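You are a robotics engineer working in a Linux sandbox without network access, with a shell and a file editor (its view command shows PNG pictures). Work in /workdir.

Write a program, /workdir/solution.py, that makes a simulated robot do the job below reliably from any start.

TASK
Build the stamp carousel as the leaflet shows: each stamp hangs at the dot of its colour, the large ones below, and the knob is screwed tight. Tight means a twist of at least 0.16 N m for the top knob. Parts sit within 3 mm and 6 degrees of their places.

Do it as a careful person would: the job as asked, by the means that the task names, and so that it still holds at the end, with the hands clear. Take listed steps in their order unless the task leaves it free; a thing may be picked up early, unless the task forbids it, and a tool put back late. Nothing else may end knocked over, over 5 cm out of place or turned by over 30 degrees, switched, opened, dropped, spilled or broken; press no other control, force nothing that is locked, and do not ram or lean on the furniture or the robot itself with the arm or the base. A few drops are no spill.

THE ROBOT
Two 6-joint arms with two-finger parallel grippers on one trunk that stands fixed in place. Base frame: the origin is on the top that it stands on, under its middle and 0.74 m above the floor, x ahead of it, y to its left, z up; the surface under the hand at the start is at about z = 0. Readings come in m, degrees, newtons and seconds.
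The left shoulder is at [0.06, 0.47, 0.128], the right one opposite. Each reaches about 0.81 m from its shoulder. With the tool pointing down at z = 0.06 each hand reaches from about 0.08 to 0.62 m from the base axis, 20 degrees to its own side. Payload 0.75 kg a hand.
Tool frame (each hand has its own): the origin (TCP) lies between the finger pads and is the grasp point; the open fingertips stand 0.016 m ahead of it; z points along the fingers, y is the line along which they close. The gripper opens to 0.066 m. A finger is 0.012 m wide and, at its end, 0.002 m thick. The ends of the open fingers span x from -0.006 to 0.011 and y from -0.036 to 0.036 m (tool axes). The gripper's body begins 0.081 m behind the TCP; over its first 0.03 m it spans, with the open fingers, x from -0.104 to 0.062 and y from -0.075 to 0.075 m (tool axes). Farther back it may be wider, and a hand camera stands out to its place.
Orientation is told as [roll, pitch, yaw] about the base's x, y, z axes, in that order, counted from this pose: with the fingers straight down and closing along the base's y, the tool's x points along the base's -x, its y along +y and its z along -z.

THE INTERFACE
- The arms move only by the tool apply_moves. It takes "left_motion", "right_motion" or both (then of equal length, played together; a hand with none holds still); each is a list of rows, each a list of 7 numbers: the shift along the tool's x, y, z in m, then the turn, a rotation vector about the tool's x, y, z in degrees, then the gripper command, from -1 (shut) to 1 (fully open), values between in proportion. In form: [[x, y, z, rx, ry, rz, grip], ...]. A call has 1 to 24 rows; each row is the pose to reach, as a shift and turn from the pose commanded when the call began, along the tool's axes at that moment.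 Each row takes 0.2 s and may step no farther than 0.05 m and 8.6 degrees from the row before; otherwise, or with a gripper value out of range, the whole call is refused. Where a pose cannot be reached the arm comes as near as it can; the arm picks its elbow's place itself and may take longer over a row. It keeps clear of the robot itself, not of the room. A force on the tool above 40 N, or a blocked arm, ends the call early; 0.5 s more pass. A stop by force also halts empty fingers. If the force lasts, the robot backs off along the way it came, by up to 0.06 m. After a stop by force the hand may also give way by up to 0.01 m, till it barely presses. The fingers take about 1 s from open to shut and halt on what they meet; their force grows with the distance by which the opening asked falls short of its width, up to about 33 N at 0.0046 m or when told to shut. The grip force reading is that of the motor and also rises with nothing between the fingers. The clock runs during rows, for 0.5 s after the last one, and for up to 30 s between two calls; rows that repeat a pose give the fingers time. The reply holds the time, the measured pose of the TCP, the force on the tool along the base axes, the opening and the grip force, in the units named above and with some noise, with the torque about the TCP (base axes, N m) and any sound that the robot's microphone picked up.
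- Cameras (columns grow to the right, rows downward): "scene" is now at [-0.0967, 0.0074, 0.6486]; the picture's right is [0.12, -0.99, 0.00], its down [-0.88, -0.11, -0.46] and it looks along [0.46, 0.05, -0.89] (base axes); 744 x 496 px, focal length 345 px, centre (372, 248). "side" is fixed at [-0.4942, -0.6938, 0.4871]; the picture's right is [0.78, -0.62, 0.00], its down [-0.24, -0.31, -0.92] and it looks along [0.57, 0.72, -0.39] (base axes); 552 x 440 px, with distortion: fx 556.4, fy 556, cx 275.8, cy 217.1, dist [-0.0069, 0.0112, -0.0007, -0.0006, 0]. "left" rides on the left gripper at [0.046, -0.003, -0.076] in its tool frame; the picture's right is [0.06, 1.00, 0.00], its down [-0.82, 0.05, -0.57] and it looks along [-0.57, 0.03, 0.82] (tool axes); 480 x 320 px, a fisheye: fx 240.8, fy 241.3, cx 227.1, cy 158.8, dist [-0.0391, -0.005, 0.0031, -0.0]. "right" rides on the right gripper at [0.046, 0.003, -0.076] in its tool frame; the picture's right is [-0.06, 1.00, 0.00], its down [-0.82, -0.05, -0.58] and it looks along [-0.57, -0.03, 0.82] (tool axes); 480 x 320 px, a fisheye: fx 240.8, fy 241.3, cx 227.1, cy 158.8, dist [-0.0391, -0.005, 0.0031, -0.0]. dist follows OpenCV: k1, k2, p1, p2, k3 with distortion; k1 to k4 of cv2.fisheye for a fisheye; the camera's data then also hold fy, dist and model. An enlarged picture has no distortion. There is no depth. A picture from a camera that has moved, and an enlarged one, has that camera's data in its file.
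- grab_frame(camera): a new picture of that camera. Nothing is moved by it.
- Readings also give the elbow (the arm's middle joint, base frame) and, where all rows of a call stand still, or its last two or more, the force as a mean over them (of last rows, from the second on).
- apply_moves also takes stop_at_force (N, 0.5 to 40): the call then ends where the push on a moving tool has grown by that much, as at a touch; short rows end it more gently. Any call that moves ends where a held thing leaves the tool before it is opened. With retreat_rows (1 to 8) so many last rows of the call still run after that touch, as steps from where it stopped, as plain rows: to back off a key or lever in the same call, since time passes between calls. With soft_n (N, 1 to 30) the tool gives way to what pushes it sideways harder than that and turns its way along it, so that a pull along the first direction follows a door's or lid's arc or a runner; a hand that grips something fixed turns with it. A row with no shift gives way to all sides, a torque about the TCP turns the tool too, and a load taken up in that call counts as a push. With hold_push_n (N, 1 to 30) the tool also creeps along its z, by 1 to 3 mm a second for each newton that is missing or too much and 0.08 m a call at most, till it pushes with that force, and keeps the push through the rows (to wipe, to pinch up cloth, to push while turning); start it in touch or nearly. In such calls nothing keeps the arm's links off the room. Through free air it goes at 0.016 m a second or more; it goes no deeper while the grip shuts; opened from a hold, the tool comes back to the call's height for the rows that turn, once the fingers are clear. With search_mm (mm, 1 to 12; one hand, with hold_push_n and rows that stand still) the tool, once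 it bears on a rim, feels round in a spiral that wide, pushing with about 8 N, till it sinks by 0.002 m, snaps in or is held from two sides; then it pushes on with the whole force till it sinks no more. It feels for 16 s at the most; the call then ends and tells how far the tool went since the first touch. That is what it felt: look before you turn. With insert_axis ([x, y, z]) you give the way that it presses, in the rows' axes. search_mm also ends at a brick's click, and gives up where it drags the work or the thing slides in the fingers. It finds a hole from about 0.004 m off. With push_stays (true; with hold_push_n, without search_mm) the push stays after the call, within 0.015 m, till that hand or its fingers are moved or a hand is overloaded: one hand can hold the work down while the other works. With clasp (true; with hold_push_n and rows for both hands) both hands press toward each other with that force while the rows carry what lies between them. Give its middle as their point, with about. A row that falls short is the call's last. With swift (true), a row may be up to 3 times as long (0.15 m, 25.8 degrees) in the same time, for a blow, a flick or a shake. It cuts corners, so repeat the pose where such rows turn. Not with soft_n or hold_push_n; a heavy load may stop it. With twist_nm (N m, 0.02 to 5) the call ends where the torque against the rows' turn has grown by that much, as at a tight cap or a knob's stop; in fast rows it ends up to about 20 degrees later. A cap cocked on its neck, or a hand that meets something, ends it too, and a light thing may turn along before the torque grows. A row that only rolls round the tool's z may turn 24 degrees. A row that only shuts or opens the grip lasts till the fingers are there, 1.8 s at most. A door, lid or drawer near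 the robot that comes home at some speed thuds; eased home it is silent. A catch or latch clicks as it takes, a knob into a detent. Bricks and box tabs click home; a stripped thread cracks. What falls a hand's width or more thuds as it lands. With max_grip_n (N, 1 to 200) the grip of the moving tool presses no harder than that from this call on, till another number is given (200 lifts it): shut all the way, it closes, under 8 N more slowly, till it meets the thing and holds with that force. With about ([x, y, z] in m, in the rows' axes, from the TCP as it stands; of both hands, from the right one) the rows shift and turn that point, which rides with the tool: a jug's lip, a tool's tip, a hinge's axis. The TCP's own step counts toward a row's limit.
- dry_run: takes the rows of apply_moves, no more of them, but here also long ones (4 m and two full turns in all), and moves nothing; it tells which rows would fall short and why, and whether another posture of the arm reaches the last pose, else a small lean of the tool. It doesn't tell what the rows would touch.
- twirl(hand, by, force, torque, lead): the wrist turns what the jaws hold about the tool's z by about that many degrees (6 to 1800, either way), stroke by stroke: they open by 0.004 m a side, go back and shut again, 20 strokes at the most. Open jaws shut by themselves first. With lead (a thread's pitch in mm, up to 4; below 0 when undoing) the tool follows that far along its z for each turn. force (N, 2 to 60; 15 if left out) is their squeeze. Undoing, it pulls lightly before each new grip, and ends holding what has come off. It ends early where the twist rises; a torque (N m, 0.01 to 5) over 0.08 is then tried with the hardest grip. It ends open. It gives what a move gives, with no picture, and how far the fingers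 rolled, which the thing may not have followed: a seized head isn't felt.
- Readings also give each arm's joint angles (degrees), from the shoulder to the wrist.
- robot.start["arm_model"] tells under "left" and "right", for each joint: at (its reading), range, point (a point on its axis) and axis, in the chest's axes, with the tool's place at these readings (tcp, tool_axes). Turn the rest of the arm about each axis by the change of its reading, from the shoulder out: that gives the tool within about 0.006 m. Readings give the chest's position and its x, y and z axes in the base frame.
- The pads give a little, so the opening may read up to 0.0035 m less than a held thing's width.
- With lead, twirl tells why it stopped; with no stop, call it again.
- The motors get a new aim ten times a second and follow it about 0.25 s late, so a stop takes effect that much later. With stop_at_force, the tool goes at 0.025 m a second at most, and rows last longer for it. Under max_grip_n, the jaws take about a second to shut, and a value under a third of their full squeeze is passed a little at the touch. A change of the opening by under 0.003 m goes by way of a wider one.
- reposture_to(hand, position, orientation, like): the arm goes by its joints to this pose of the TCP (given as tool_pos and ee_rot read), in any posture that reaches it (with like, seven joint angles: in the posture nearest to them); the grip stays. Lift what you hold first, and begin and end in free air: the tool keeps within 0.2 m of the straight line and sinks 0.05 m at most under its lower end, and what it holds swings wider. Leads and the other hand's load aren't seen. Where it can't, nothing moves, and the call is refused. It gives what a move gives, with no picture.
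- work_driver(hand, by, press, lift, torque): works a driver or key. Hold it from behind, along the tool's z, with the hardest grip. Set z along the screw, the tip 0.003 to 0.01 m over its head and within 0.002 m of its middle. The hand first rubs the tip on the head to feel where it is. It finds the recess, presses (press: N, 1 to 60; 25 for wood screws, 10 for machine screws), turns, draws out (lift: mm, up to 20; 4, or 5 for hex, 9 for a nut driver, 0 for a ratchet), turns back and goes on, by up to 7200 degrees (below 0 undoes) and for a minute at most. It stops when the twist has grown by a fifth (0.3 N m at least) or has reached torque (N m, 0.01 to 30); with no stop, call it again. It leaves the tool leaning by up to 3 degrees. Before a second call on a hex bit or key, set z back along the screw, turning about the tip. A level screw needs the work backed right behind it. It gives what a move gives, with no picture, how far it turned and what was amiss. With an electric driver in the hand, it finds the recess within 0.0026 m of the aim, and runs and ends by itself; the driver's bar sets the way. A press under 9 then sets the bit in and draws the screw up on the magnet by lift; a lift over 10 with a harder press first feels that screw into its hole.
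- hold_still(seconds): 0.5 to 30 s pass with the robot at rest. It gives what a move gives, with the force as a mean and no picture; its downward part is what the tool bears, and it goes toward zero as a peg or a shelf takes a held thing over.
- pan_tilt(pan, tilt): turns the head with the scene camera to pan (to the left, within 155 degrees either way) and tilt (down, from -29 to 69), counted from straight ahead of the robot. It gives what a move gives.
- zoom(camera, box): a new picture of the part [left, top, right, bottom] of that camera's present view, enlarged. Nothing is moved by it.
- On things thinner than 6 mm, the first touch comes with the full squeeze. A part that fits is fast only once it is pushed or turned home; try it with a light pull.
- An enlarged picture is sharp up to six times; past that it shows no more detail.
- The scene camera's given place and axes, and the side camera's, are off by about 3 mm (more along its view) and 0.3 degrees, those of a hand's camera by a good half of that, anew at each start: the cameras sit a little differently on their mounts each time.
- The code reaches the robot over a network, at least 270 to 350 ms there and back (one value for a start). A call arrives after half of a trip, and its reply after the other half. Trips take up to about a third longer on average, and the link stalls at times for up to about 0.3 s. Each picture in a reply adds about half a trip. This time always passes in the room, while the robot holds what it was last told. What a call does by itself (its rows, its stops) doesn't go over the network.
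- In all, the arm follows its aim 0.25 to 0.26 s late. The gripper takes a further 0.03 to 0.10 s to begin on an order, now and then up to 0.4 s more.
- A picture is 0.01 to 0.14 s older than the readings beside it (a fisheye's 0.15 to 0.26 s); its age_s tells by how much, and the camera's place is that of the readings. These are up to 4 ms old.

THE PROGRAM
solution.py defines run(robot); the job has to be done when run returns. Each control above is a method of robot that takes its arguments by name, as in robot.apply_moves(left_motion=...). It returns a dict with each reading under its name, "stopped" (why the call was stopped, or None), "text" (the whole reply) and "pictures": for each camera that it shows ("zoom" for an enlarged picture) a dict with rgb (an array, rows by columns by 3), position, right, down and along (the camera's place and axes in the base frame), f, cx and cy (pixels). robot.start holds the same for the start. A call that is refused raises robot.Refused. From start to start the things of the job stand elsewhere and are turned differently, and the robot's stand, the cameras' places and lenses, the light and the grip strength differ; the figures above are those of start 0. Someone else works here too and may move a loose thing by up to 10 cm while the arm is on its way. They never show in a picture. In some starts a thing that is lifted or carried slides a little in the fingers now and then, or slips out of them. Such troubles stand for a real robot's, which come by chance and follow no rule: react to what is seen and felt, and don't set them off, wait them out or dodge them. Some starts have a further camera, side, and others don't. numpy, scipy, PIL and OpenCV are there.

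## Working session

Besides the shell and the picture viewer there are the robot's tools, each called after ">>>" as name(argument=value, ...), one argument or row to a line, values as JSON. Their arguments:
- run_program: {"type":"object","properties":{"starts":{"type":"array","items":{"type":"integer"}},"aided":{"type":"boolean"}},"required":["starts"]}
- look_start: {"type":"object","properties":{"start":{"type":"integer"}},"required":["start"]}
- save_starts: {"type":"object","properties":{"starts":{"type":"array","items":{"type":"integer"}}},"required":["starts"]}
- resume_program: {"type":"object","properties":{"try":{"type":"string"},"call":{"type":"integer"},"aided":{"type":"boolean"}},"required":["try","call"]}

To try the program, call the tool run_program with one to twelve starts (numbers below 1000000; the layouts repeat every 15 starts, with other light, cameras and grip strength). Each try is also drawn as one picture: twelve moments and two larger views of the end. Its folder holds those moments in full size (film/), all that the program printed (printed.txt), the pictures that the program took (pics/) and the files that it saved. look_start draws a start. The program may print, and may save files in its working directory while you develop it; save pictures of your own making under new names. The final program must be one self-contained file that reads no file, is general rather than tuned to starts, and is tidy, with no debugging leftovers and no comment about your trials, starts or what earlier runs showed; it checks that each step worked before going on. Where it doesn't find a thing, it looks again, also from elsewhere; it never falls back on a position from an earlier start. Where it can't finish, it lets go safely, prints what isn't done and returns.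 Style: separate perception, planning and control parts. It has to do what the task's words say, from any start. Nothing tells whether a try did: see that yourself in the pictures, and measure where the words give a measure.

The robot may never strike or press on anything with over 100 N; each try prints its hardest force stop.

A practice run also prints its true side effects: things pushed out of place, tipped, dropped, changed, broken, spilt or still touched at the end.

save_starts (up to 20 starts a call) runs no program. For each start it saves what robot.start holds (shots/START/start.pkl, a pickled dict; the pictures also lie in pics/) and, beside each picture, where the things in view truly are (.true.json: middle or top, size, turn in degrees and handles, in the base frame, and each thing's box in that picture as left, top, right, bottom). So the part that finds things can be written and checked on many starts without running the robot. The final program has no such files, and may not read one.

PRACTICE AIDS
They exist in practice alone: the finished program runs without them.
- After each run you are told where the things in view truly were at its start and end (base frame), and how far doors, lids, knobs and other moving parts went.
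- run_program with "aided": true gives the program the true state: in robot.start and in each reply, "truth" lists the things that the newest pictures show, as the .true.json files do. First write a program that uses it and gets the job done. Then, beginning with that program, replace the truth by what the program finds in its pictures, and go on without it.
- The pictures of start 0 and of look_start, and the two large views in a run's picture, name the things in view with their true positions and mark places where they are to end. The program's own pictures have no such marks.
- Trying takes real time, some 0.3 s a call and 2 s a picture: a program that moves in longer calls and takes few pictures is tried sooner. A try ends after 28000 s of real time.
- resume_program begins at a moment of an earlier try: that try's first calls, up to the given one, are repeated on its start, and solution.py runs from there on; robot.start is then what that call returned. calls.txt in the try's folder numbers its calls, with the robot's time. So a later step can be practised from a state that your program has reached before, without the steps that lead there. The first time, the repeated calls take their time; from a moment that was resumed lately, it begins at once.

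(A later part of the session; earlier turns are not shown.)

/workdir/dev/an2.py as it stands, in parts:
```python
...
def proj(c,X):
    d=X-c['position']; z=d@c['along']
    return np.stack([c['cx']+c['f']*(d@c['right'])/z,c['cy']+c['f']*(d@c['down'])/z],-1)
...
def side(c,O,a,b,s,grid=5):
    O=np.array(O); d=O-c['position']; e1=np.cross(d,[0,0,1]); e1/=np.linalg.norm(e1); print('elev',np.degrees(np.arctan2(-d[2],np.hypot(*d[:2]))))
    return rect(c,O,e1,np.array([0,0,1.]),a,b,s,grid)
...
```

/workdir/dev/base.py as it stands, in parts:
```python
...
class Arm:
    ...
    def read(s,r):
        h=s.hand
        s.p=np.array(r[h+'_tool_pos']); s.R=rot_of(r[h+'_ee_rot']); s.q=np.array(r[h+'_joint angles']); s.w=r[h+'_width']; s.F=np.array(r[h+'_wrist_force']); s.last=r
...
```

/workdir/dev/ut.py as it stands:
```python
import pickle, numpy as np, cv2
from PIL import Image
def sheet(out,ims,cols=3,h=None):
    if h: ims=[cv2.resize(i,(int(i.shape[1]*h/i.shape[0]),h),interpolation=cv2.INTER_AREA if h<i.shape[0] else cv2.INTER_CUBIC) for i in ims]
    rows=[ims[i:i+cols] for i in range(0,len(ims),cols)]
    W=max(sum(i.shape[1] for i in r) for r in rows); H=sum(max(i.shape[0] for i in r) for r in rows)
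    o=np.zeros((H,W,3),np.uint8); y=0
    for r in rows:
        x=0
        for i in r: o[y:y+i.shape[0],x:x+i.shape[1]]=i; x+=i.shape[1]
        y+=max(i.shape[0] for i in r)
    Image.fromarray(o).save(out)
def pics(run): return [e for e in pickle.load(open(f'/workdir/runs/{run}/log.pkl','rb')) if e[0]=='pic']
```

View /workdir/pics/a.png

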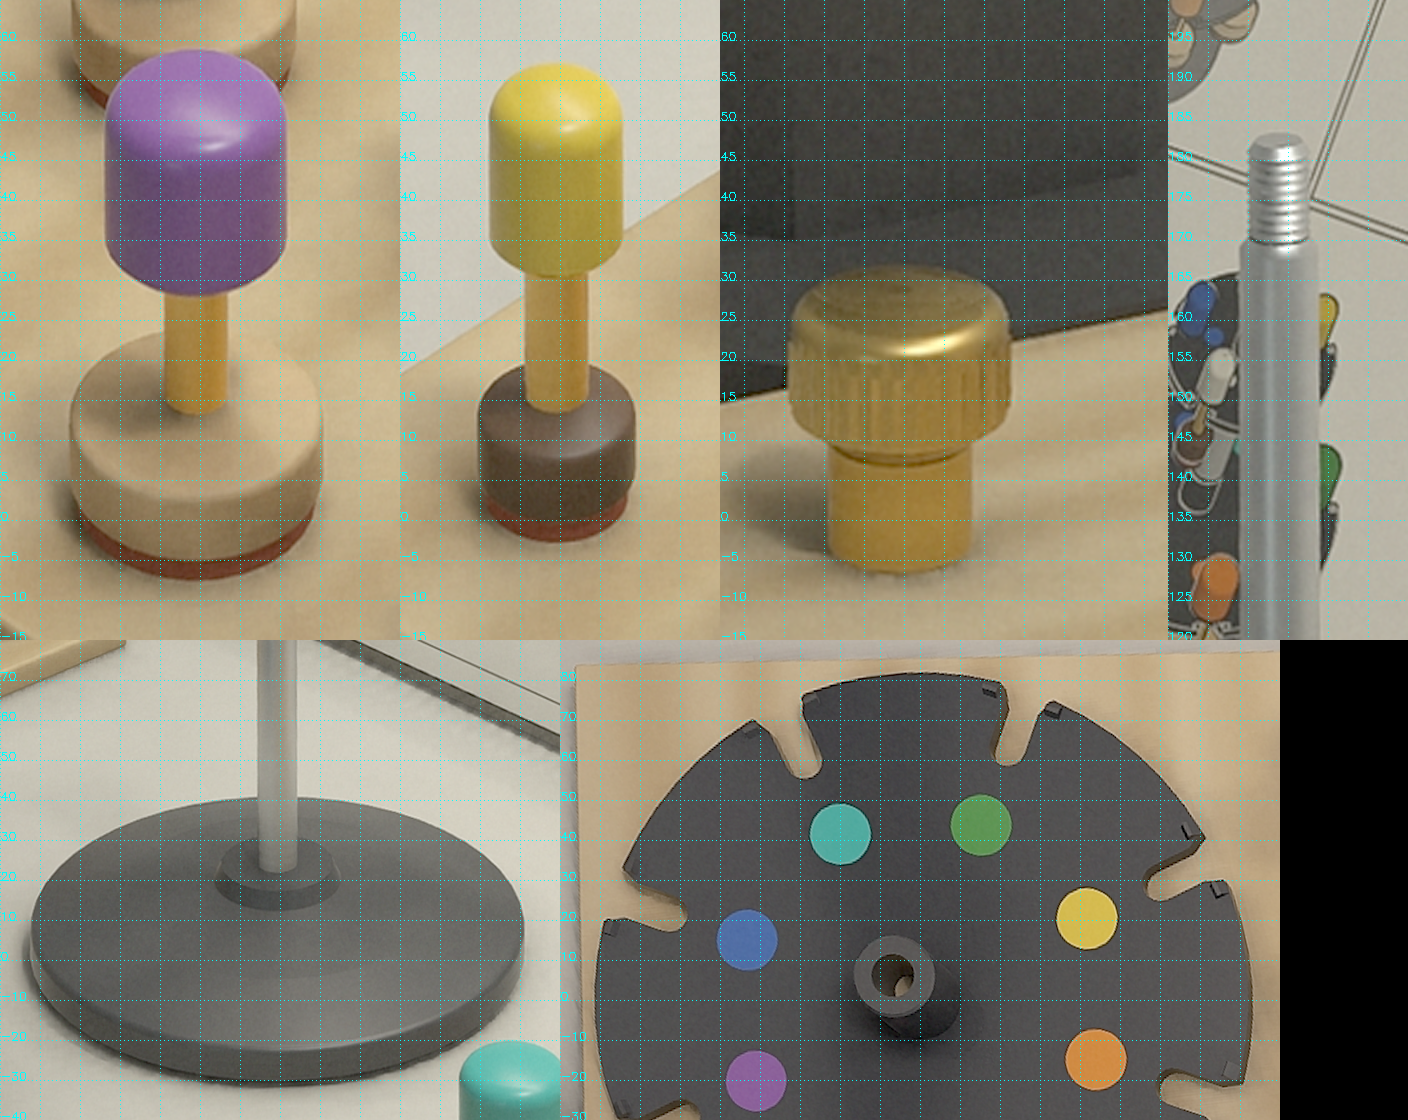

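```bash
mkdir -p /workdir/src; cd /workdir; cat > src/10_geometry.py <<'E'
import itertools

import cv2
import numpy as np
from scipy.optimize import linear_sum_assignment
from scipy.spatial.transform import Rotation

# =============================================================================
# Geometry
# =============================================================================

MM = 1e-3
DEG = np.pi / 180
UP = np.array([0.0, 0.0, 1.0])
TOOL_DOWN = np.diag([-1.0, 1.0, -1.0])
norm = np.linalg.norm


def unit(v):
    v = np.asarray(v, float)
    return v / np.maximum(norm(v, axis=-1, keepdims=True), 1e-12)


def skew(v):
    return np.array([[0, -v[2], v[1]], [v[2], 0, -v[0]], [-v[1], v[0], 0]])


def turn(v):
    """Rotation matrix of a rotation vector."""
    angle = norm(v)
    if angle < 1e-12:
        return np.eye(3)
    k = skew(np.asarray(v) / angle)
    return np.eye(3) + np.sin(angle) * k + (1 - np.cos(angle)) * k @ k


def rotvec(R):
    return Rotation.from_matrix(R).as_rotvec()


def swing(a, b):
    """Rotation vector of the shortest turn that takes direction a to b."""
    c = np.cross(a, b)
    return unit(c) * np.arctan2(norm(c), np.dot(a, b))


def wrap(angle):
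    return (angle + np.pi) % (2 * np.pi) - np.pi


def heading(angle):
    return np.array([np.cos(angle), np.sin(angle), 0.0])


def bearing(v):
    return float(np.arctan2(v[1], v[0]))


def flat(v):
    return np.asarray(v) * [1, 1, 0]


def leaning(towards, lean):
    """Tool axes with level jaws and the fingers leaning from straight down to a bearing."""
    return turn(UP * towards) @ turn([0, -lean, 0]) @ TOOL_DOWN


def spread(shift, angle):
    """Covariance of a pose from standard deviations in mm and degrees."""
    return np.diag(np.r_[np.ones(3) * shift * MM, np.ones(3) * angle * DEG] ** 2)


class Pose:
    """A rigid placement: position p and axes R."""

    def __init__(self, p=(0, 0, 0), R=None):
        self.p = np.array(p, float)
        self.R = np.eye(3) if R is None else np.array(R, float)

    def __call__(self, points):
        return np.asarray(points) @ self.R.T + self.p

    def __matmul__(self, other):
        return Pose(self(other.p), self.R @ other.R)

    def __add__(self, shift):
        return Pose(self.p + shift, self.R)

    def inv(self):
        return Pose(-self.R.T @ self.p, self.R.T)

    def moved(self, step):
        """This pose after a shift and a turn about its origin, both in outer axes."""
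        return Pose(self.p + step[:3], turn(step[3:]) @ self.R)

    def step_to(self, other):
        return np.r_[other.p - self.p, rotvec(other.R @ self.R.T)]

    def turned(self, v, about):
        R = turn(v)
        return Pose(about + R @ (self.p - about), R @ self.R)

    @property
    def axis(self):
        return self.R[:, 2]

    @property
    def tilt(self):
        return float(np.arccos(np.clip(self.R[2, 2], -1, 1)))

    @property
    def yaw(self):
        return bearing(self.R[:, 0])


def carry_twist(origin, to):
    """Matrix that restates a small shift and turn about one point as one about another."""
    A = np.eye(6)
    A[:3, 3:] = -skew(np.asarray(to) - origin)
    return A


E
cat > src/30_shapes.py <<'E'
# =============================================================================
# Perception: shapes and the edges that they show
# =============================================================================


class Lathe:
    """A convex turned solid about z, from its (radius, height) profile in mm, bottom to top."""

    def __init__(self, profile, pitch=1.2):
        self.r, self.z = np.array(profile, float).T * MM
        self.pitch = pitch * MM

    def edges(self, eye):
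        """Points of the outline as seen from eye, and the outline's direction at them."""
        r = np.r_[0, self.r, 0]
        z = np.r_[self.z[0], self.z, self.z[-1]]
        nr, nz = np.diff(z), -np.diff(r)
        reach = np.maximum(nr * np.hypot(eye[0], eye[1]), 1e-12)
        half = np.arccos(np.clip((nr * r[:-1] + nz * (z[:-1] - eye[2])) / reach, -1, 1))
        r, z, half = np.repeat(self.r, 2), np.repeat(self.z, 2), np.repeat(half, 2)[1:-1]
        along = np.r_[0, np.cumsum(norm([np.diff(r), np.diff(z), r[1:] * np.diff(half)], axis=0))]
        count = max(4, int(along[-1] / self.pitch))
        at = (np.arange(count) + 0.5) * along[-1] / count

        def trace(s, side):
            angle = bearing(eye) + side * np.interp(s, along, half)
            radius = np.interp(s, along, r)
            return np.c_[radius * np.cos(angle), radius * np.sin(angle), np.interp(s, along, z)]

        points = [trace(at, side) for side in (1, -1)]
        ways = [side * (trace(at + 1e-4, side) - trace(at - 1e-4, side)) for side in (1, -1)]
        return np.vstack(points), unit(np.vstack(ways))

    def hides(self, points, eye, margin=0.4 * MM):
        """Which points lie behind this solid."""
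        d = eye - points
        dz = np.where(np.abs(d[:, 2]) < 1e-9, 1e-9, d[:, 2])
        a, b = (self.z[0] - points[:, 2]) / dz, (self.z[-1] - points[:, 2]) / dz
        first, last = np.maximum(np.minimum(a, b), 0), np.minimum(np.maximum(a, b), 1)
        nearest = -(points[:, :2] * d[:, :2]).sum(1) / np.maximum((d[:, :2] ** 2).sum(1), 1e-12)
        tries = [nearest] + [(z - points[:, 2]) / dz for z in self.z]
        q = points + np.clip(tries, first, np.maximum(first, last))[..., None] * d
        inside = np.hypot(q[..., 0], q[..., 1]) < np.interp(q[..., 2], self.z, self.r) + margin
        return inside.any(0) & (last > first + 1e-4)


class Curve:
    """A fixed edge, such as a printed dot or the mouth of a bore, seen from its +z side."""

    def __init__(self, points, ways, one_sided=True):
        self.points, self.ways, self.one_sided = points, unit(ways), one_sided

    def edges(self, eye):
        if self.one_sided and unit(eye - self.points[0])[2] < 0.08:
            return self.points[:0], self.ways[:0]
        return self.points, self.ways

    @staticmethod
    def hides(points, eye):
        return np.zeros(len(points), bool)


def ring(radius, z, centre=(0, 0), pitch=1.2):
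    angle = np.linspace(0, 2 * np.pi, max(12, int(2 * np.pi * radius / pitch)), endpoint=False)
    c, s = np.cos(angle), np.sin(angle)
    return Curve(np.c_[centre[0] + radius * c, centre[1] + radius * s, 0 * c + z] * MM,
                 np.c_[-s, c, 0 * c])


def polyline(corners, pitch=1.2):
    """Evenly spaced points and directions along corners given in mm."""
    points, ways = [], []
    for a, b in itertools.pairwise(np.array(corners, float)):
        count = max(1, round(norm(b - a) / pitch))
        points += [a + (b - a) * (k + 0.5) / count for k in range(count)]
        ways += [b - a] * count
    return np.array(points) * MM, unit(ways)


class Plate:
    """The slotted disc of a wheel."""

    def __init__(self, radius, slots, seat, thick, half_slot, flare, half_mouth):
        self.radius, self.slots, self.seat = radius * MM, slots, seat * MM
        self.thick, self.half_slot = thick * MM, half_slot * MM
        mouth = np.sqrt(radius ** 2 - half_mouth ** 2)
        corners = [(mouth, -half_mouth), (radius - flare, -half_slot)]
        corners += [(seat - half_slot * np.sin(a), -half_slot * np.cos(a))
                    for a in np.linspace(0, np.pi, 11)]
        corners += [(radius - flare, half_slot)]
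        start = np.arcsin(half_mouth / radius)
        corners += [(radius * np.cos(a), radius * np.sin(a))
                    for a in np.linspace(start, 2 * np.pi / slots - start, 25)]
        points, ways = polyline([(x, y, thick) for x, y in corners], 1.6)
        turns = [turn(UP * 2 * np.pi * k / slots) for k in range(slots)]
        self.points = np.vstack([points @ R.T for R in turns])
        self.ways = np.vstack([ways @ R.T for R in turns])

    def edges(self, eye):
        """The upper edge where the side wall is out of sight, and both edges where it shows."""
        facing = (np.cross(self.ways, UP) * unit(eye - self.points)).sum(1)
        lower = self.points - UP * self.thick
        upper_seen = (facing < 0) | (facing > 0.35)
        lower_seen = (facing >= 0) & ~self.hides(lower, eye)
        return (np.vstack([self.points[upper_seen], lower[lower_seen]]),
                np.vstack([self.ways[upper_seen], self.ways[lower_seen]]))

    def hides(self, points, eye):
        d = eye - points
        hidden = np.zeros(len(points), bool)
        for z in (0, self.thick):
            t = (z - points[:, 2]) / np.where(np.abs(d[:, 2]) < 1e-9, 1e-9, d[:, 2])
            q = points + t[:, None] * d
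            r = np.hypot(q[:, 0], q[:, 1])
            angle = wrap(np.arctan2(q[:, 1], q[:, 0]) * self.slots) / self.slots
            in_slot = np.hypot(np.minimum(r * np.cos(angle) - self.seat, 0),
                               r * np.sin(angle)) < self.half_slot
            near_mouth = (r > self.radius - 6 * MM) & (np.abs(r * np.sin(angle)) < 7 * MM)
            hidden |= (t > 1e-4) & (t < 1) & (r < self.radius) & ~in_slot & ~near_mouth
        return hidden


class Shape:
    """A rigid thing made of named pieces that hide one another."""

    def __init__(self, **pieces):
        self.pieces = pieces

    def edges(self, eye, only=None):
        """Visible edge points, their directions and the names of their pieces."""
        found = [(name, *piece.edges(eye)) for name, piece in self.pieces.items()
                 if only is None or name in only]
        points = np.vstack([f[1] for f in found])
        ways = np.vstack([f[2] for f in found])
        names = np.concatenate([np.full(len(f[1]), f[0], object) for f in found])
        seen = np.ones(len(points), bool)
        for name, piece in self.pieces.items():
            seen &= (names == name) | ~piece.hides(points, eye)
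        return points[seen], ways[seen], names[seen]

    def hides(self, points, eye):
        return np.any([piece.hides(points, eye) for piece in self.pieces.values()], axis=0)


E
cat > src/40_views.py <<'E'
# =============================================================================
# Perception: pictures, and fitting shapes to their edges
# =============================================================================


class View:
    """A picture with its lens, and the camera's pose (x right, y down, z ahead)."""

    def __init__(self, picture, pose=None):
        self.rgb = np.ascontiguousarray(picture["rgb"], np.uint8)
        self.size = np.array(self.rgb.shape[1::-1])
        self.focal = np.array([picture["f"], picture.get("fy", picture["f"])])
        self.centre = np.array([picture["cx"], picture["cy"]])
        self.fisheye = picture["dist"] if picture.get("model") == "fisheye" else None
        axes = np.c_[picture["right"], picture["down"], picture["along"]]
        self.told = Pose(picture["position"], Rotation.from_matrix(axes).as_matrix())
        self.pose = pose or self.told
        self._tones = self._ridges = None

    def project(self, points):
        """Array coordinates (column, row) of points."""
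        q = (np.asarray(points) - self.pose.p) @ self.pose.R
        if self.fisheye is None:
            plane = q[..., :2] / np.maximum(q[..., 2:], 1e-4)
        else:
            angle = np.arctan2(norm(q[..., :2], axis=-1, keepdims=True), q[..., 2:])
            plane = unit(q[..., :2]) * angle * np.polyval([*self.fisheye[::-1], 1], angle ** 2)
        return plane * self.focal + self.centre - 0.5

    def rays(self, pixels):
        plane = (np.asarray(pixels, float) + 0.5 - self.centre) / self.focal
        if self.fisheye is not None:
            bent = angle = norm(plane, axis=-1, keepdims=True)
            for _ in range(6):
                angle = bent / np.polyval([*self.fisheye[::-1], 1], angle ** 2)
            plane = unit(plane) * np.tan(np.minimum(angle, 1.5))
        return unit(np.concatenate([plane, np.ones_like(plane[..., :1])], -1)) @ self.pose.R.T

    def on_level(self, pixels, z):
        rays = self.rays(pixels)
        return self.pose.p + rays * (z - self.pose.p[2]) / rays[..., 2:]

    def shows(self, pixels, border=3):
        return ((pixels > border) & (pixels < self.size - 1 - border)).all(-1)

    @property
    def tones(self):
        """The picture in Lab, with colour weighted up against shading."""
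        if self._tones is None:
            lab = cv2.cvtColor(self.rgb.astype(np.float32) / 255, cv2.COLOR_RGB2Lab)
            self._tones = cv2.GaussianBlur(lab * np.float32([1, 1.4, 1.4]), (0, 0), 0.8)
        return self._tones

    @property
    def ridges(self):
        """Thin edges as a field of doubled angles, of nearly equal weight, weak or strong."""
        if self._ridges is None:
            soft = cv2.GaussianBlur(self.tones, (0, 0), 0.8)
            gx, gy = (cv2.Sobel(soft, cv2.CV_32F, *d, scale=1 / 8) for d in ((1, 0), (0, 1)))
            xx, xy, yy = (gx * gx).sum(2), (gx * gy).sum(2), (gy * gy).sum(2)
            power = xx + yy
            angle = 0.5 * np.arctan2(2 * xy, xx - yy)
            u, v = np.meshgrid(*(np.arange(n, dtype=np.float32) for n in self.size))
            beside = [cv2.remap(power, u + k * np.cos(angle), v + k * np.sin(angle),
                                cv2.INTER_LINEAR) for k in (-1, 1, -3, 3)]
            crest = (power >= beside[0]) & (power >= beside[1])
            weight = crest / (power + beside[2] + beside[3] + 0.4)
            self._ridges = np.dstack([(xx - yy) * weight, 2 * xy * weight]).astype(np.float32)
        return self._ridges


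def sample(image, pixels):
    """Image values at an array of (column, row) positions."""
    pixels = np.asarray(pixels, np.float32)
    grid = pixels.reshape(len(pixels), -1, 2)
    values = cv2.remap(image, grid, None, cv2.INTER_LINEAR, borderMode=cv2.BORDER_REPLICATE)
    return values.reshape(pixels.shape[:-1] + image.shape[2:])


class Outline:
    """The edges that things should show in a view: points, pixels and normals in the picture.

    Things are (shape, pose) or (shape, pose, names of pieces); screens are (shape, pose) that
    only hide.
    """

    def __init__(self, view, things, screens=()):
        points, ways, names, owners = [], [], [], []
        for k, (shape, pose, *only) in enumerate(things):
            p, w, n = shape.edges(pose.inv()(view.pose.p), *only)
            points.append(pose(p))
            ways.append(w @ pose.R.T)
            names.append(n)
            owners.append(np.full(len(p), k))
        points, ways, owners = np.vstack(points), np.vstack(ways), np.concatenate(owners)
        keep = np.flatnonzero(view.shows(view.project(points)))
        for k, (shape, pose, *_) in enumerate([*things, *screens]):
            others = keep[owners[keep] != k]
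            if len(others):
                back = pose.inv()
                keep = np.setdiff1d(keep, others[shape.hides(back(points[others]),
                                                             back(view.pose.p))])
        self.points, self.owners = points[keep], owners[keep]
        self.names = np.concatenate(names)[keep]
        self.pixels = view.project(self.points)
        self.ways = unit(view.project(self.points + 1e-4 * ways[keep]) - self.pixels)
        self.normals = self.ways[:, ::-1] * [-1, 1]

    def __len__(self):
        return len(self.points)

    def best_shifts(self, view, reach, blur, count):
        """The shifts in pixels, within reach, that lay this outline best on the edges."""
        field = cv2.GaussianBlur(view.ridges, (0, 0), blur)
        stride = max(1, int(blur * 0.8))
        n = int(reach / stride) + 1
        pad = n * stride
        field = cv2.copyMakeBorder(field, pad, pad, pad, pad, cv2.BORDER_CONSTANT)
        score = np.zeros((2 * n + 1, 2 * n + 1), np.float32)
        every = max(1, len(self) // 400)
        for (u, v), (nx, ny) in zip(np.rint(self.pixels[::every]).astype(int),
                                    self.normals[::every]):
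            window = field[v:v + 2 * pad + 1:stride, u:u + 2 * pad + 1:stride]
            score += np.maximum(window @ np.float32([nx * nx - ny * ny, 2 * nx * ny]), 0)
        shifts = np.dstack(np.meshgrid(*[np.arange(-n, n + 1) * stride] * 2))
        score *= np.maximum(1 - 0.2 * (norm(shifts, axis=2) / pad) ** 2, 0)
        peaks = score >= cv2.dilate(score, np.ones((5, 5)))
        order = np.argsort(-score[peaks])[:count]
        return shifts[peaks][order[score[peaks][order] >= 0.7 * score.max()]]

    def offsets(self, view, reach):
        """For each point the distance along its normal to the likeliest edge, and its weight."""
        steps = np.arange(-int(reach) - 3, int(reach) + 4)
        across = self.pixels[:, None] + steps[:, None] * self.normals[:, None]
        lanes = [sample(view.tones, across + k * self.ways[:, None]) for k in (-1.3, 0, 1.3)]
        mean = sum(lanes) / 3
        slope = norm(mean[:, 2:] - mean[:, :-2], axis=2) / 2
        askew = norm(lanes[2] - lanes[0], axis=2)[:, 2:-2] / 2.6
        left, mid, right = slope[:, :-2], slope[:, 1:-1], slope[:, 2:]
        bend = np.maximum(2 * mid - left - right, 1e-6)
        place = steps[2:-2] + np.clip(0.5 * (right - left) / bend, -0.5, 0.5)
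        crest = (mid >= left) & (mid >= right) & (askew < 0.5 * mid + 0.1)
        sure = crest * mid ** 2 / (mid ** 2 + 0.7) * bend / (bend + 0.15)
        best = np.argmax(sure * mid ** 0.25 * np.exp(-(place / reach) ** 2), axis=1)
        rows = np.arange(len(best))
        return place[rows, best], sure[rows, best]


class Fit:
    """A pose found from edges: its covariance, and the share of the outline that was seen."""

    def __init__(self, pose, cov, info=None, outline=None, hits=None):
        self.pose, self.cov, self.info, self.outline, self.hits = pose, cov, info, outline, hits
        self.support = 0.0 if hits is None else float(hits.sum())
        self.share = self.support / len(hits) if self.support else 0.0

    def share_of(self, name):
        if self.hits is None or not (self.outline.names == name).any():
            return 0.0
        return float(self.hits[self.outline.names == name].mean())


def pixel_slopes(view, points, origin):
    """How the pixels of points move with a shift and a turn about origin: (n, 2, 6)."""
    base = view.project(points)
    by_shift = np.stack([(view.project(points + 1e-5 * e) - base) / 1e-5 for e in np.eye(3)], 2)
    return np.concatenate([by_shift, np.cross((points - origin)[:, None], by_shift)], 2)


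def fit_pose(view, things, guess, cov, screens=(), tries=3):
    """Finds the pose of a frame from the edges of things that are fixed in it.

    guess and cov are what is known beforehand; things are placed in that frame, screens outside.
    """
    prior = np.linalg.inv(cov)

    def outline_at(step):
        pose = guess.moved(step)
        return Outline(view, [(s, pose @ p, *only) for s, p, *only in things], screens)

    def settle(step, reach):
        while True:
            outline = outline_at(step)
            if len(outline) < 10:
                return Fit(guess, cov)
            offset, sure = outline.offsets(view, reach)
            rows = np.einsum("ni,nij->nj", outline.normals,
                             pixel_slopes(view, outline.points, guess.p + step[:3]))
            change = np.zeros(6)
            for width in (0.7 * reach, 0.45 * reach, 0.3 * reach, 0.3 * reach):
                miss = offset - rows @ change
                weight = sure / (1 + (miss / width) ** 2) ** 2
                info = (rows.T * weight) @ rows / max(1, weight.sum() / 25) / (0.4 * reach) ** 2
                change += np.linalg.solve(info + prior, info_times(rows, weight, miss, reach)
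                                          - prior @ (step + change))
            step = step + change
            if reach <= 2:
                hits = (np.abs(offset - rows @ change) < 1.3) * np.minimum(1, 2 * sure)
                return Fit(guess.moved(step), np.linalg.inv(info + prior), info, outline, hits)
            reach = max(2, reach * 0.72)

    def info_times(rows, weight, miss, reach):
        return rows.T @ (weight * miss) / max(1, weight.sum() / 25) / (0.4 * reach) ** 2

    outline = outline_at(np.zeros(6))
    if len(outline) < 10:
        return Fit(guess, cov)
    slopes = pixel_slopes(view, outline.points, guess.p)
    whole = slopes.mean(0)
    doubt = whole @ cov @ whole.T + np.eye(2)
    gain = cov @ whole.T @ np.linalg.inv(doubt)
    rows = np.einsum("ni,nij->nj", outline.normals, slopes)
    warp = np.sqrt(np.einsum("ni,ij,nj->n", rows, cov - gain @ whole @ cov, rows).mean())
    reach = min(3 * np.sqrt(np.linalg.eigvalsh(doubt)[-1]), 160)
    best, best_merit = Fit(guess, cov), 0
    for shift in outline.best_shifts(view, reach, np.clip(0.7 * warp, 1.5, 4), tries):
        fit = settle(gain @ shift, np.clip(3 * warp, 5, 16))
        step = guess.step_to(fit.pose)
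        merit = fit.support / (1 + step @ prior @ step / 100)
        if merit > best_merit:
            best, best_merit = fit, merit
    return best


E
cat > dev/lib.py <<'E'
import sys,glob,pickle
sys.path.insert(0,'/workdir/dev')
for _f in sorted(glob.glob('/workdir/src/*.py')): exec(compile(open(_f).read(),_f,'exec'))
from ut import *
np.set_printoptions(suppress=True,linewidth=200,precision=2)
def draw(view,fits,s=1,gamma=0.7):
    im=(255*(view.rgb/255.)**gamma).astype(np.uint8)
    im=cv2.resize(im,None,fx=s,fy=s,interpolation=cv2.INTER_CUBIC)
    for f in fits if isinstance(fits,list) else [fits]:
        o=f.outline if isinstance(f,Fit) else f
        if o is None: continue
        h=f.hits if isinstance(f,Fit) else np.ones(len(o))
        for (u,v),k in zip((o.pixels+.5)*s-.5,h):
            cv2.circle(im,(int(round(u*16)),int(round(v*16))),10,(0,255,0) if k>.5 else (255,0,0),-1,cv2.LINE_AA,4)
    return im
E
cat > dev/an3.py <<'E'
from lib import *
from scipy.optimize import least_squares
P=pics('005_start0'); P3=pics('003_start0')
def stamp(d):
    r,h0,h1,rt,ht,rb,b0,b1,cr,cz,bt,rr=d
    a=np.linspace(0,np.pi/2,5)
    return Shape(head=Lathe([(r-.5,h0),(r,h0+.5)]+[(rt+(r-rt)*np.cos(t),h1+(ht-h1)*np.sin(t)) for t in a]+[(0.1,max(53,ht+.01))],.7),neck=Lathe([(4,bt),(4,h0)],.7),base=Lathe([(rb,b0),(rb,b1),(rb-cr,b1+cz),(4,bt)],.7),sole=Lathe([(rr,0),(rr,b0)],.7))
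def wheel(n):
    def f(d):
        R,seat,th,hs,fl,hm,dr,r,hub,bore=d
        return Shape(plate=Plate(R,n,seat,th,hs,fl,hm),hub=Lathe([(hub,th),(hub,20)]),bore=ring(bore,20),**{f'd{k}':ring(r,th,dr*heading(2*np.pi*k/n)) for k in range(n)})
    return f
def sleeve(d): return Shape(b=Lathe([(d[0]-.5,0),(d[0],.5),(d[0],d[1]-.5),(d[0]-.5,d[1])]),bore=ring(d[2],d[1]))
def knob(d):
    rs,h0,r,h1,h2,rt,ht,top,ru=d;  a=np.linspace(0,np.pi/2,4)
    return Shape(stem=Lathe([(rs-.5,0),(rs,.5),(rs,h0)],.7),cap=Lathe([(ru,h0),(r,h1)]+[(rt+(r-rt)*np.cos(t),h2+(ht-h2)*np.sin(t)) for t in a]+[(0.1,top)],.7))
def foot(d):
    R,h,c0,cz0,c1,cz1,rp,zs,rt,top,rtop=d
    return Shape(disc=Lathe([(R,0),(R,h),(R-1.5,h+1.5),(40,14),(c0,cz0)],2),collar=Lathe([(c0,cz0),(c1,cz1)]),ct=ring(c1,cz1),post=Lathe([(rp,cz1),(rp,zs-1),(rt,zs)]),thread=Lathe([(rt,zs),(rt,top-1),(rtop,top)],.5),tip=ring(rtop,top,pitch=.5))
def calib(name,make,d0,sd,obs):
    d=np.array(d0,float); sd=np.array(sd,float)*np.ones(len(d)); views=[View(p) for p,_ in obs]; poses=[]
    for v,(p,g) in zip(views,obs):
        f=fit_pose(v,[(make(d),Pose())],g,spread(5,1) if v.focal[0]>1200 else spread(7,3),tries=6); poses.append(f.pose)
    for it in range(8):
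        A=[];b=[]; n=len(d); m=len(views)
        for k,v in enumerate(views):
            o=Outline(v,[(make(d),poses[k])]); off,sure=o.offsets(v,5 if it<4 else 2.5)
            rows=np.zeros((len(o),n+6*m)); rows[:,n+6*k:n+6*k+6]=np.einsum('ni,nij->nj',o.normals,pixel_slopes(v,o.points,poses[k].p))
            for j in range(n):
                e=d.copy(); e[j]+=.05; o2=Outline(v,[(make(e),poses[k])])
                D=norm(o.points[:,None]-o2.points[None],axis=2)+(o.names[:,None]!=o2.names[None]); i=D.argmin(1)
                rows[:,j]=np.clip(((o2.pixels[i]-o.pixels)*unit(o.normals+o2.normals[i])).sum(1)/.05,-10,10)*(D.min(1)<.0008)
            w=np.sqrt(sure)/(1+(off/(2.5 if it<4 else 1))**2)
            A.append(rows*w[:,None]); b.append(off*w)
            pr=np.zeros((6,n+6*m)); s=np.r_[[.004]*3,[.005]*2,.03] if v.focal[0]>1200 else np.r_[[.02]*3,[.1]*3]
            pr[:,n+6*k:n+6*k+6]=np.diag(3/s); A.append(pr); b.append(3*poses[k].step_to(obs[k][1])/s)
        pr=np.zeros((n,n+6*m)); pr[:,:n]=np.diag(2/sd); A.append(pr); b.append(2*(d0-d)/sd)
        x=np.linalg.lstsq(np.vstack(A),np.concatenate(b),rcond=None)[0]; d=d+x[:n]; poses=[p.moved(x[n+6*k:n+6*k+6]) for k,p in enumerate(poses)]
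    print(name,d); ims=[]
    for v,p,(_,g) in zip(views,poses,obs):
        f=fit_pose(v,[(make(d),Pose())],p,spread(.3,.3)); e=g.step_to(f.pose); print('   f',v.focal[0],'share %.2f'%f.share,e[:3]*1e3,e[3:]/DEG)
        lo=np.maximum(f.outline.pixels.min(0)-10,0).astype(int)*2; hi=(f.outline.pixels.max(0)+10).astype(int)*2
        ims.append(draw(v,f,2)[lo[1]:hi[1],lo[0]:hi[0]])
    return ims
def G(x,y,z=.008,yaw=0): return Pose([x,y,z],turn(UP*yaw*DEG))
if __name__=='__main__':
    I=[]
    I+=calib('large',stamp,[11.5,34,48,7,52.3,16,3,11,1.5,1.5,14,15],[1,2,2,2,1,.01,1,1,1,1,2,1],[(P[9][4],G(.008,-.232)),(P[2][4],G(.008,-.232)),(P3[5][4],G(.071,-.172)),(P[9][4],G(.071,-.172))])
    I+=calib('small',stamp,[8.5,34,48,4,52.3,10,3,11,1.5,1.5,14,9],[1,2,2,2,1,.01,1,1,1,1,2,1],[(P[9][4],G(.006,-.174)),(P[2][4],G(.006,-.174)),(P[9][4],G(.073,-.23))])
    I+=calib('knob',knob,[9,12,14,14,24,10,27.5,28,12],[1,2,.1,2,2,2,2,2,2],[(P[i][4],G(.016,.325)) for i in (13,6,30,32)])
    I+=calib('short',sleeve,[10,48,5.3],[1,.01,1],[(P[i][4],G(.198,.158)) for i in (3,10,20)])
    I+=calib('foot',foot,[62,7,16,19,14,23,5,169,4,181,3],[.01,2,2,2,2,2,1,2,1,1,1],[(P[i][4],G(.144,-.024,0)) for i in (0,1,7,8)])
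    I+=calib('lw',wheel(8),[82,66.5,4,4.6,6,7,45,7.5,10,5.3],[.01]+[1]*9,[(P[i][4],G(.141,.283,yaw=-64)) for i in (4,)])
    I+=calib('sw',wheel(5),[51,38,4,4.6,6,7,24,5.5,10,5.3],[.3]+[1]*9,[(P[i][4],G(.024,.187,yaw=-64)) for i in (5,12,28)])
    sheet('pics/a.png',I,8,300)
E
python3 --version; time python3 dev/an3.py
```

```text
Python 3.13.15
large [11.36 32.77 47.54  6.68 51.51 16.    2.6  10.52  1.11  1.18 13.56 14.56]
   f 3333.3 share 0.80 [1.95 2.5  0.44] [-0.07 -0.04  0.  ]
   f 2063.0 share 0.72 [ 3.01  0.23 -1.8 ] [-0.09 -0.07  0.01]
   f 554.5 share 0.80 [-0.54 -2.15  0.19] [-0.28  0.49  0.16]
   f 3333.3 share 0.73 [0.94 1.94 1.33] [-0.08 -0.05 -0.  ]
small [ 8.39 33.15 47.95  3.97 52.08 10.    1.85 11.06  1.38  1.5  13.89  7.8 ]
   f 3333.3 share 0.88 [1.15 1.88 0.84] [-0.05 -0.05  0.  ]
   f 2063.0 share 0.71 [ 2.85  1.06 -1.18] [-0.01 -0.07  0.  ]
   f 3333.3 share 0.83 [0.29 1.1  1.48] [-0.15 -0.16  0.  ]
knob [ 8.95 11.04 13.87 14.66 23.71  9.91 27.84 27.97 10.25]
   f 3325.3 share 0.69 [-4.83  2.64 -0.3 ] [-0.01 -0.04 -0.  ]
   f 2063.0 share 0.66 [-8.04 -3.35 -4.45] [ 0.03 -0.02  0.06]
   f 568.9 share 0.74 [-11.2   -6.19   0.33] [ 1.46 -1.59  1.35]
   f 659.4 share 0.59 [-6.08 -0.66  5.07] [1.4  0.26 0.21]
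short [ 9.83 48.    5.09]
   f 2063.0 share 0.95 [1.32 0.1  0.29] [-0.12 -0.17  0.  ]
   f 3336.3 share 0.99 [1.23 1.09 1.29] [-0.   -0.09  0.  ]
   f 544.5 share 0.99 [ 0.32 -1.49  0.02] [0.22 0.11 0.  ]
foot [ 62.     7.62  16.02  17.82  14.04  21.75   5.01 168.68   3.95 180.63   2.97]
   f 2063.0 share 0.94 [ 2.74  1.03 -2.33] [-0.05 -0.12  0.  ]
   f 2071.3 share 0.93 [ 3.08  1.   -3.08] [-0.05 -0.11  0.  ]
   f 3325.3 share 0.81 [-0.15  1.13  1.56] [-0.07 -0.05 -0.  ]
   f 3333.3 share 0.89 [1.63 2.72 1.16] [-0.05 -0.13 -0.  ]
lw [82.   66.75  3.84  4.55  5.31  6.75 46.21  7.57  9.65  5.18]
   f 2006.6 share 0.95 [ 0.78  0.45 -1.44] [-0.02 -0.12  0.09]
sw [50.08 37.75  3.93  4.58  5.96  6.93 24.07  5.35  9.73  5.15]
   f 2063.0 share 0.37 [ 1.63  0.37 -2.2 ] [-0.01 -0.02  0.17]
   f 3336.3 share 0.39 [1.71 2.19 0.37] [-0.13 -0.01 -0.42]
   f 368.5 share 0.41 [-0.14 -0.99  0.54] [ 0.06  0.04 -1.62]
real	0m39.213s
user	0m41.538s
sys	0m1.195s
```

View /workdir/pics/a.png

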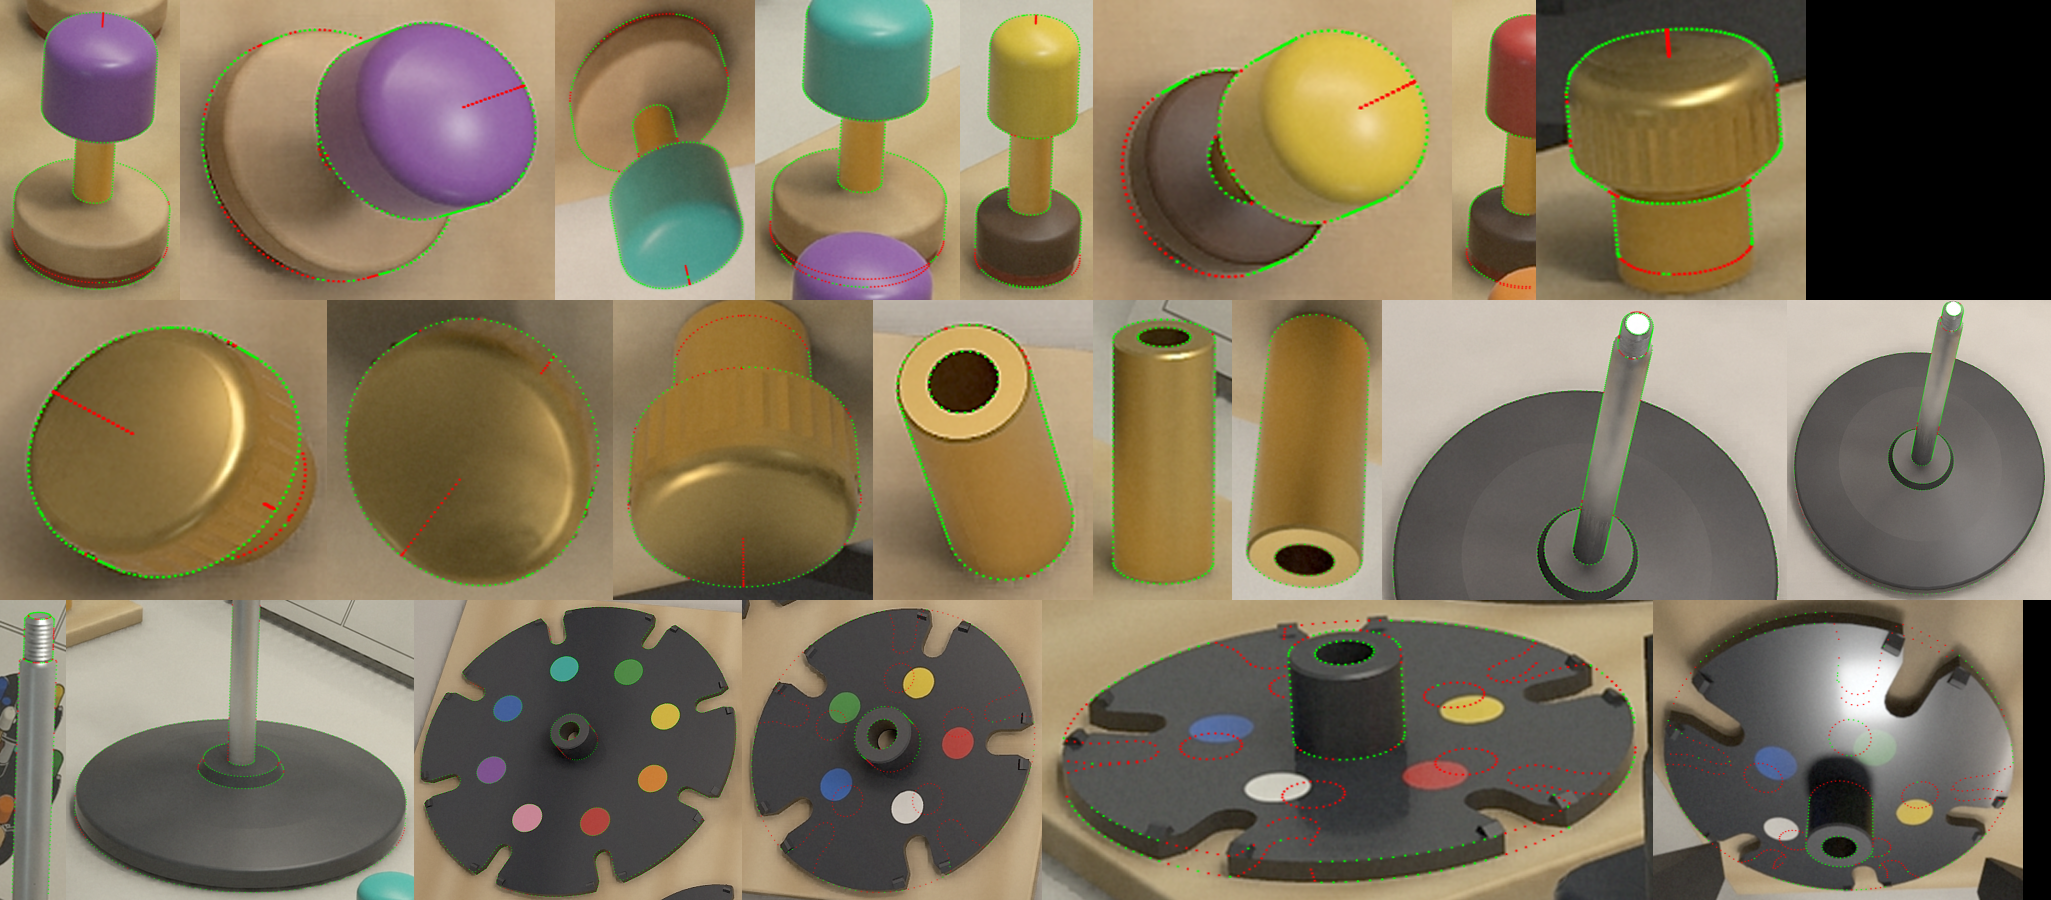

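```bash
cd /workdir; python3 - <<'E'
import re
p='src/30_shapes.py'; s=open(p).read()
s=s.replace("""        at = (np.arange(count) + 0.5) * along[-1] / count
""","""        at = (np.arange(count) + 0.5) * along[-1] / count
        at = at[np.sin(np.interp(at, along, half)) > 1e-6]
""")
open(p,'w').write(s)
p='dev/an3.py'; s=open(p).read()
s=s[:s.index("if __name__")]+'''if __name__=='__main__':
    I=[]
    I+=calib('large',stamp,[11.4,33,48,7,52,16,2,10.5,1,1.2,13.5,15],[1,2,2,2,1,.01,1,1,1,1,2,1],[(P[9][4],G(.008,-.232)),(P[2][4],G(.008,-.232)),(P3[5][4],G(.071,-.172)),(P[9][4],G(.071,-.172))])
    I+=calib('small',stamp,[8.4,34,48,4,52.3,10,2,12,1.5,1.5,15,9.5],[1,2,2,2,1,.01,1,1,1,1,2,1],[(P[9][4],G(.006,-.174)),(P[2][4],G(.006,-.174)),(P[9][4],G(.073,-.23))])
    I+=calib('knob',knob,[9,14,14,18,27,10,30.5,31,10],[1,2,.1,2,2,2,2,2,2],[(P[i][4],G(.007,.322)) for i in (13,6,30,32)])
    I+=calib('sw',wheel(5),[50.5,38,4,4.6,6,7,24,5.5,10,5.3],[.3]+[1]*9,[(P[i][4],G(.024,.187,yaw=-154)) for i in (5,12,28)])
    sheet('pics/a.png',I,7,260)
'''
open(p,'w').write(s)
E
python3 dev/an3.py
```

```text
large [11.36 32.88 47.61  6.94 51.53 16.    1.67 10.41  0.64  1.02 13.63 14.16]
   f 3333.3 share 0.93 [1.14 1.77 1.01] [-0.06 -0.03  0.  ]
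   f 2063.0 share 0.73 [ 3.04  0.16 -2.04] [-0.12 -0.08 -0.  ]
   f 554.5 share 0.96 [-0.68 -1.69 -0.07] [ 0.12  0.61 -0.  ]
   f 3333.3 share 0.76 [1.17 2.15 1.07] [-0.07 -0.08  0.  ]
small [ 8.38 33.61 48.37  4.36 52.4  10.    2.24 11.59  1.44  1.5  14.37  9.03]
   f 3333.3 share 0.90 [0.87 1.58 0.61] [-0.07 -0.04 -0.  ]
   f 2063.0 share 0.79 [ 2.79  1.17 -1.3 ] [-0.01 -0.07 -0.  ]
   f 3333.3 share 0.81 [0.23 1.04 1.07] [-0.15 -0.18  0.  ]
knob [ 8.89 13.43 13.8  17.51 26.14 10.57 30.4  31.    9.43]
   f 3325.3 share 0.95 [ 1.47  0.17 -0.56] [-0.01 -0.04 -0.  ]
   f 2063.0 share 0.96 [ 0.17 -2.74 -2.62] [-0.09 -0.    0.  ]
   f 568.9 share 0.97 [-2.1  -3.06 -1.73] [ 1.31 -1.15  0.  ]
   f 659.4 share 0.90 [2.66 1.65 2.71] [ 0.83  0.39 -0.  ]
sw [49.97 37.75  3.96  4.56  5.2   6.79 23.18  5.58  9.67  5.14]
   f 2063.0 share 0.93 [ 1.48  0.15 -1.45] [ 0.05 -0.05  0.1 ]
   f 3336.3 share 0.92 [1.6  1.89 0.52] [-0.08 -0.09 -0.02]
   f 368.5 share 0.89 [-0.14 -0.74  0.83] [ 0.1  -0.01 -0.71]
```

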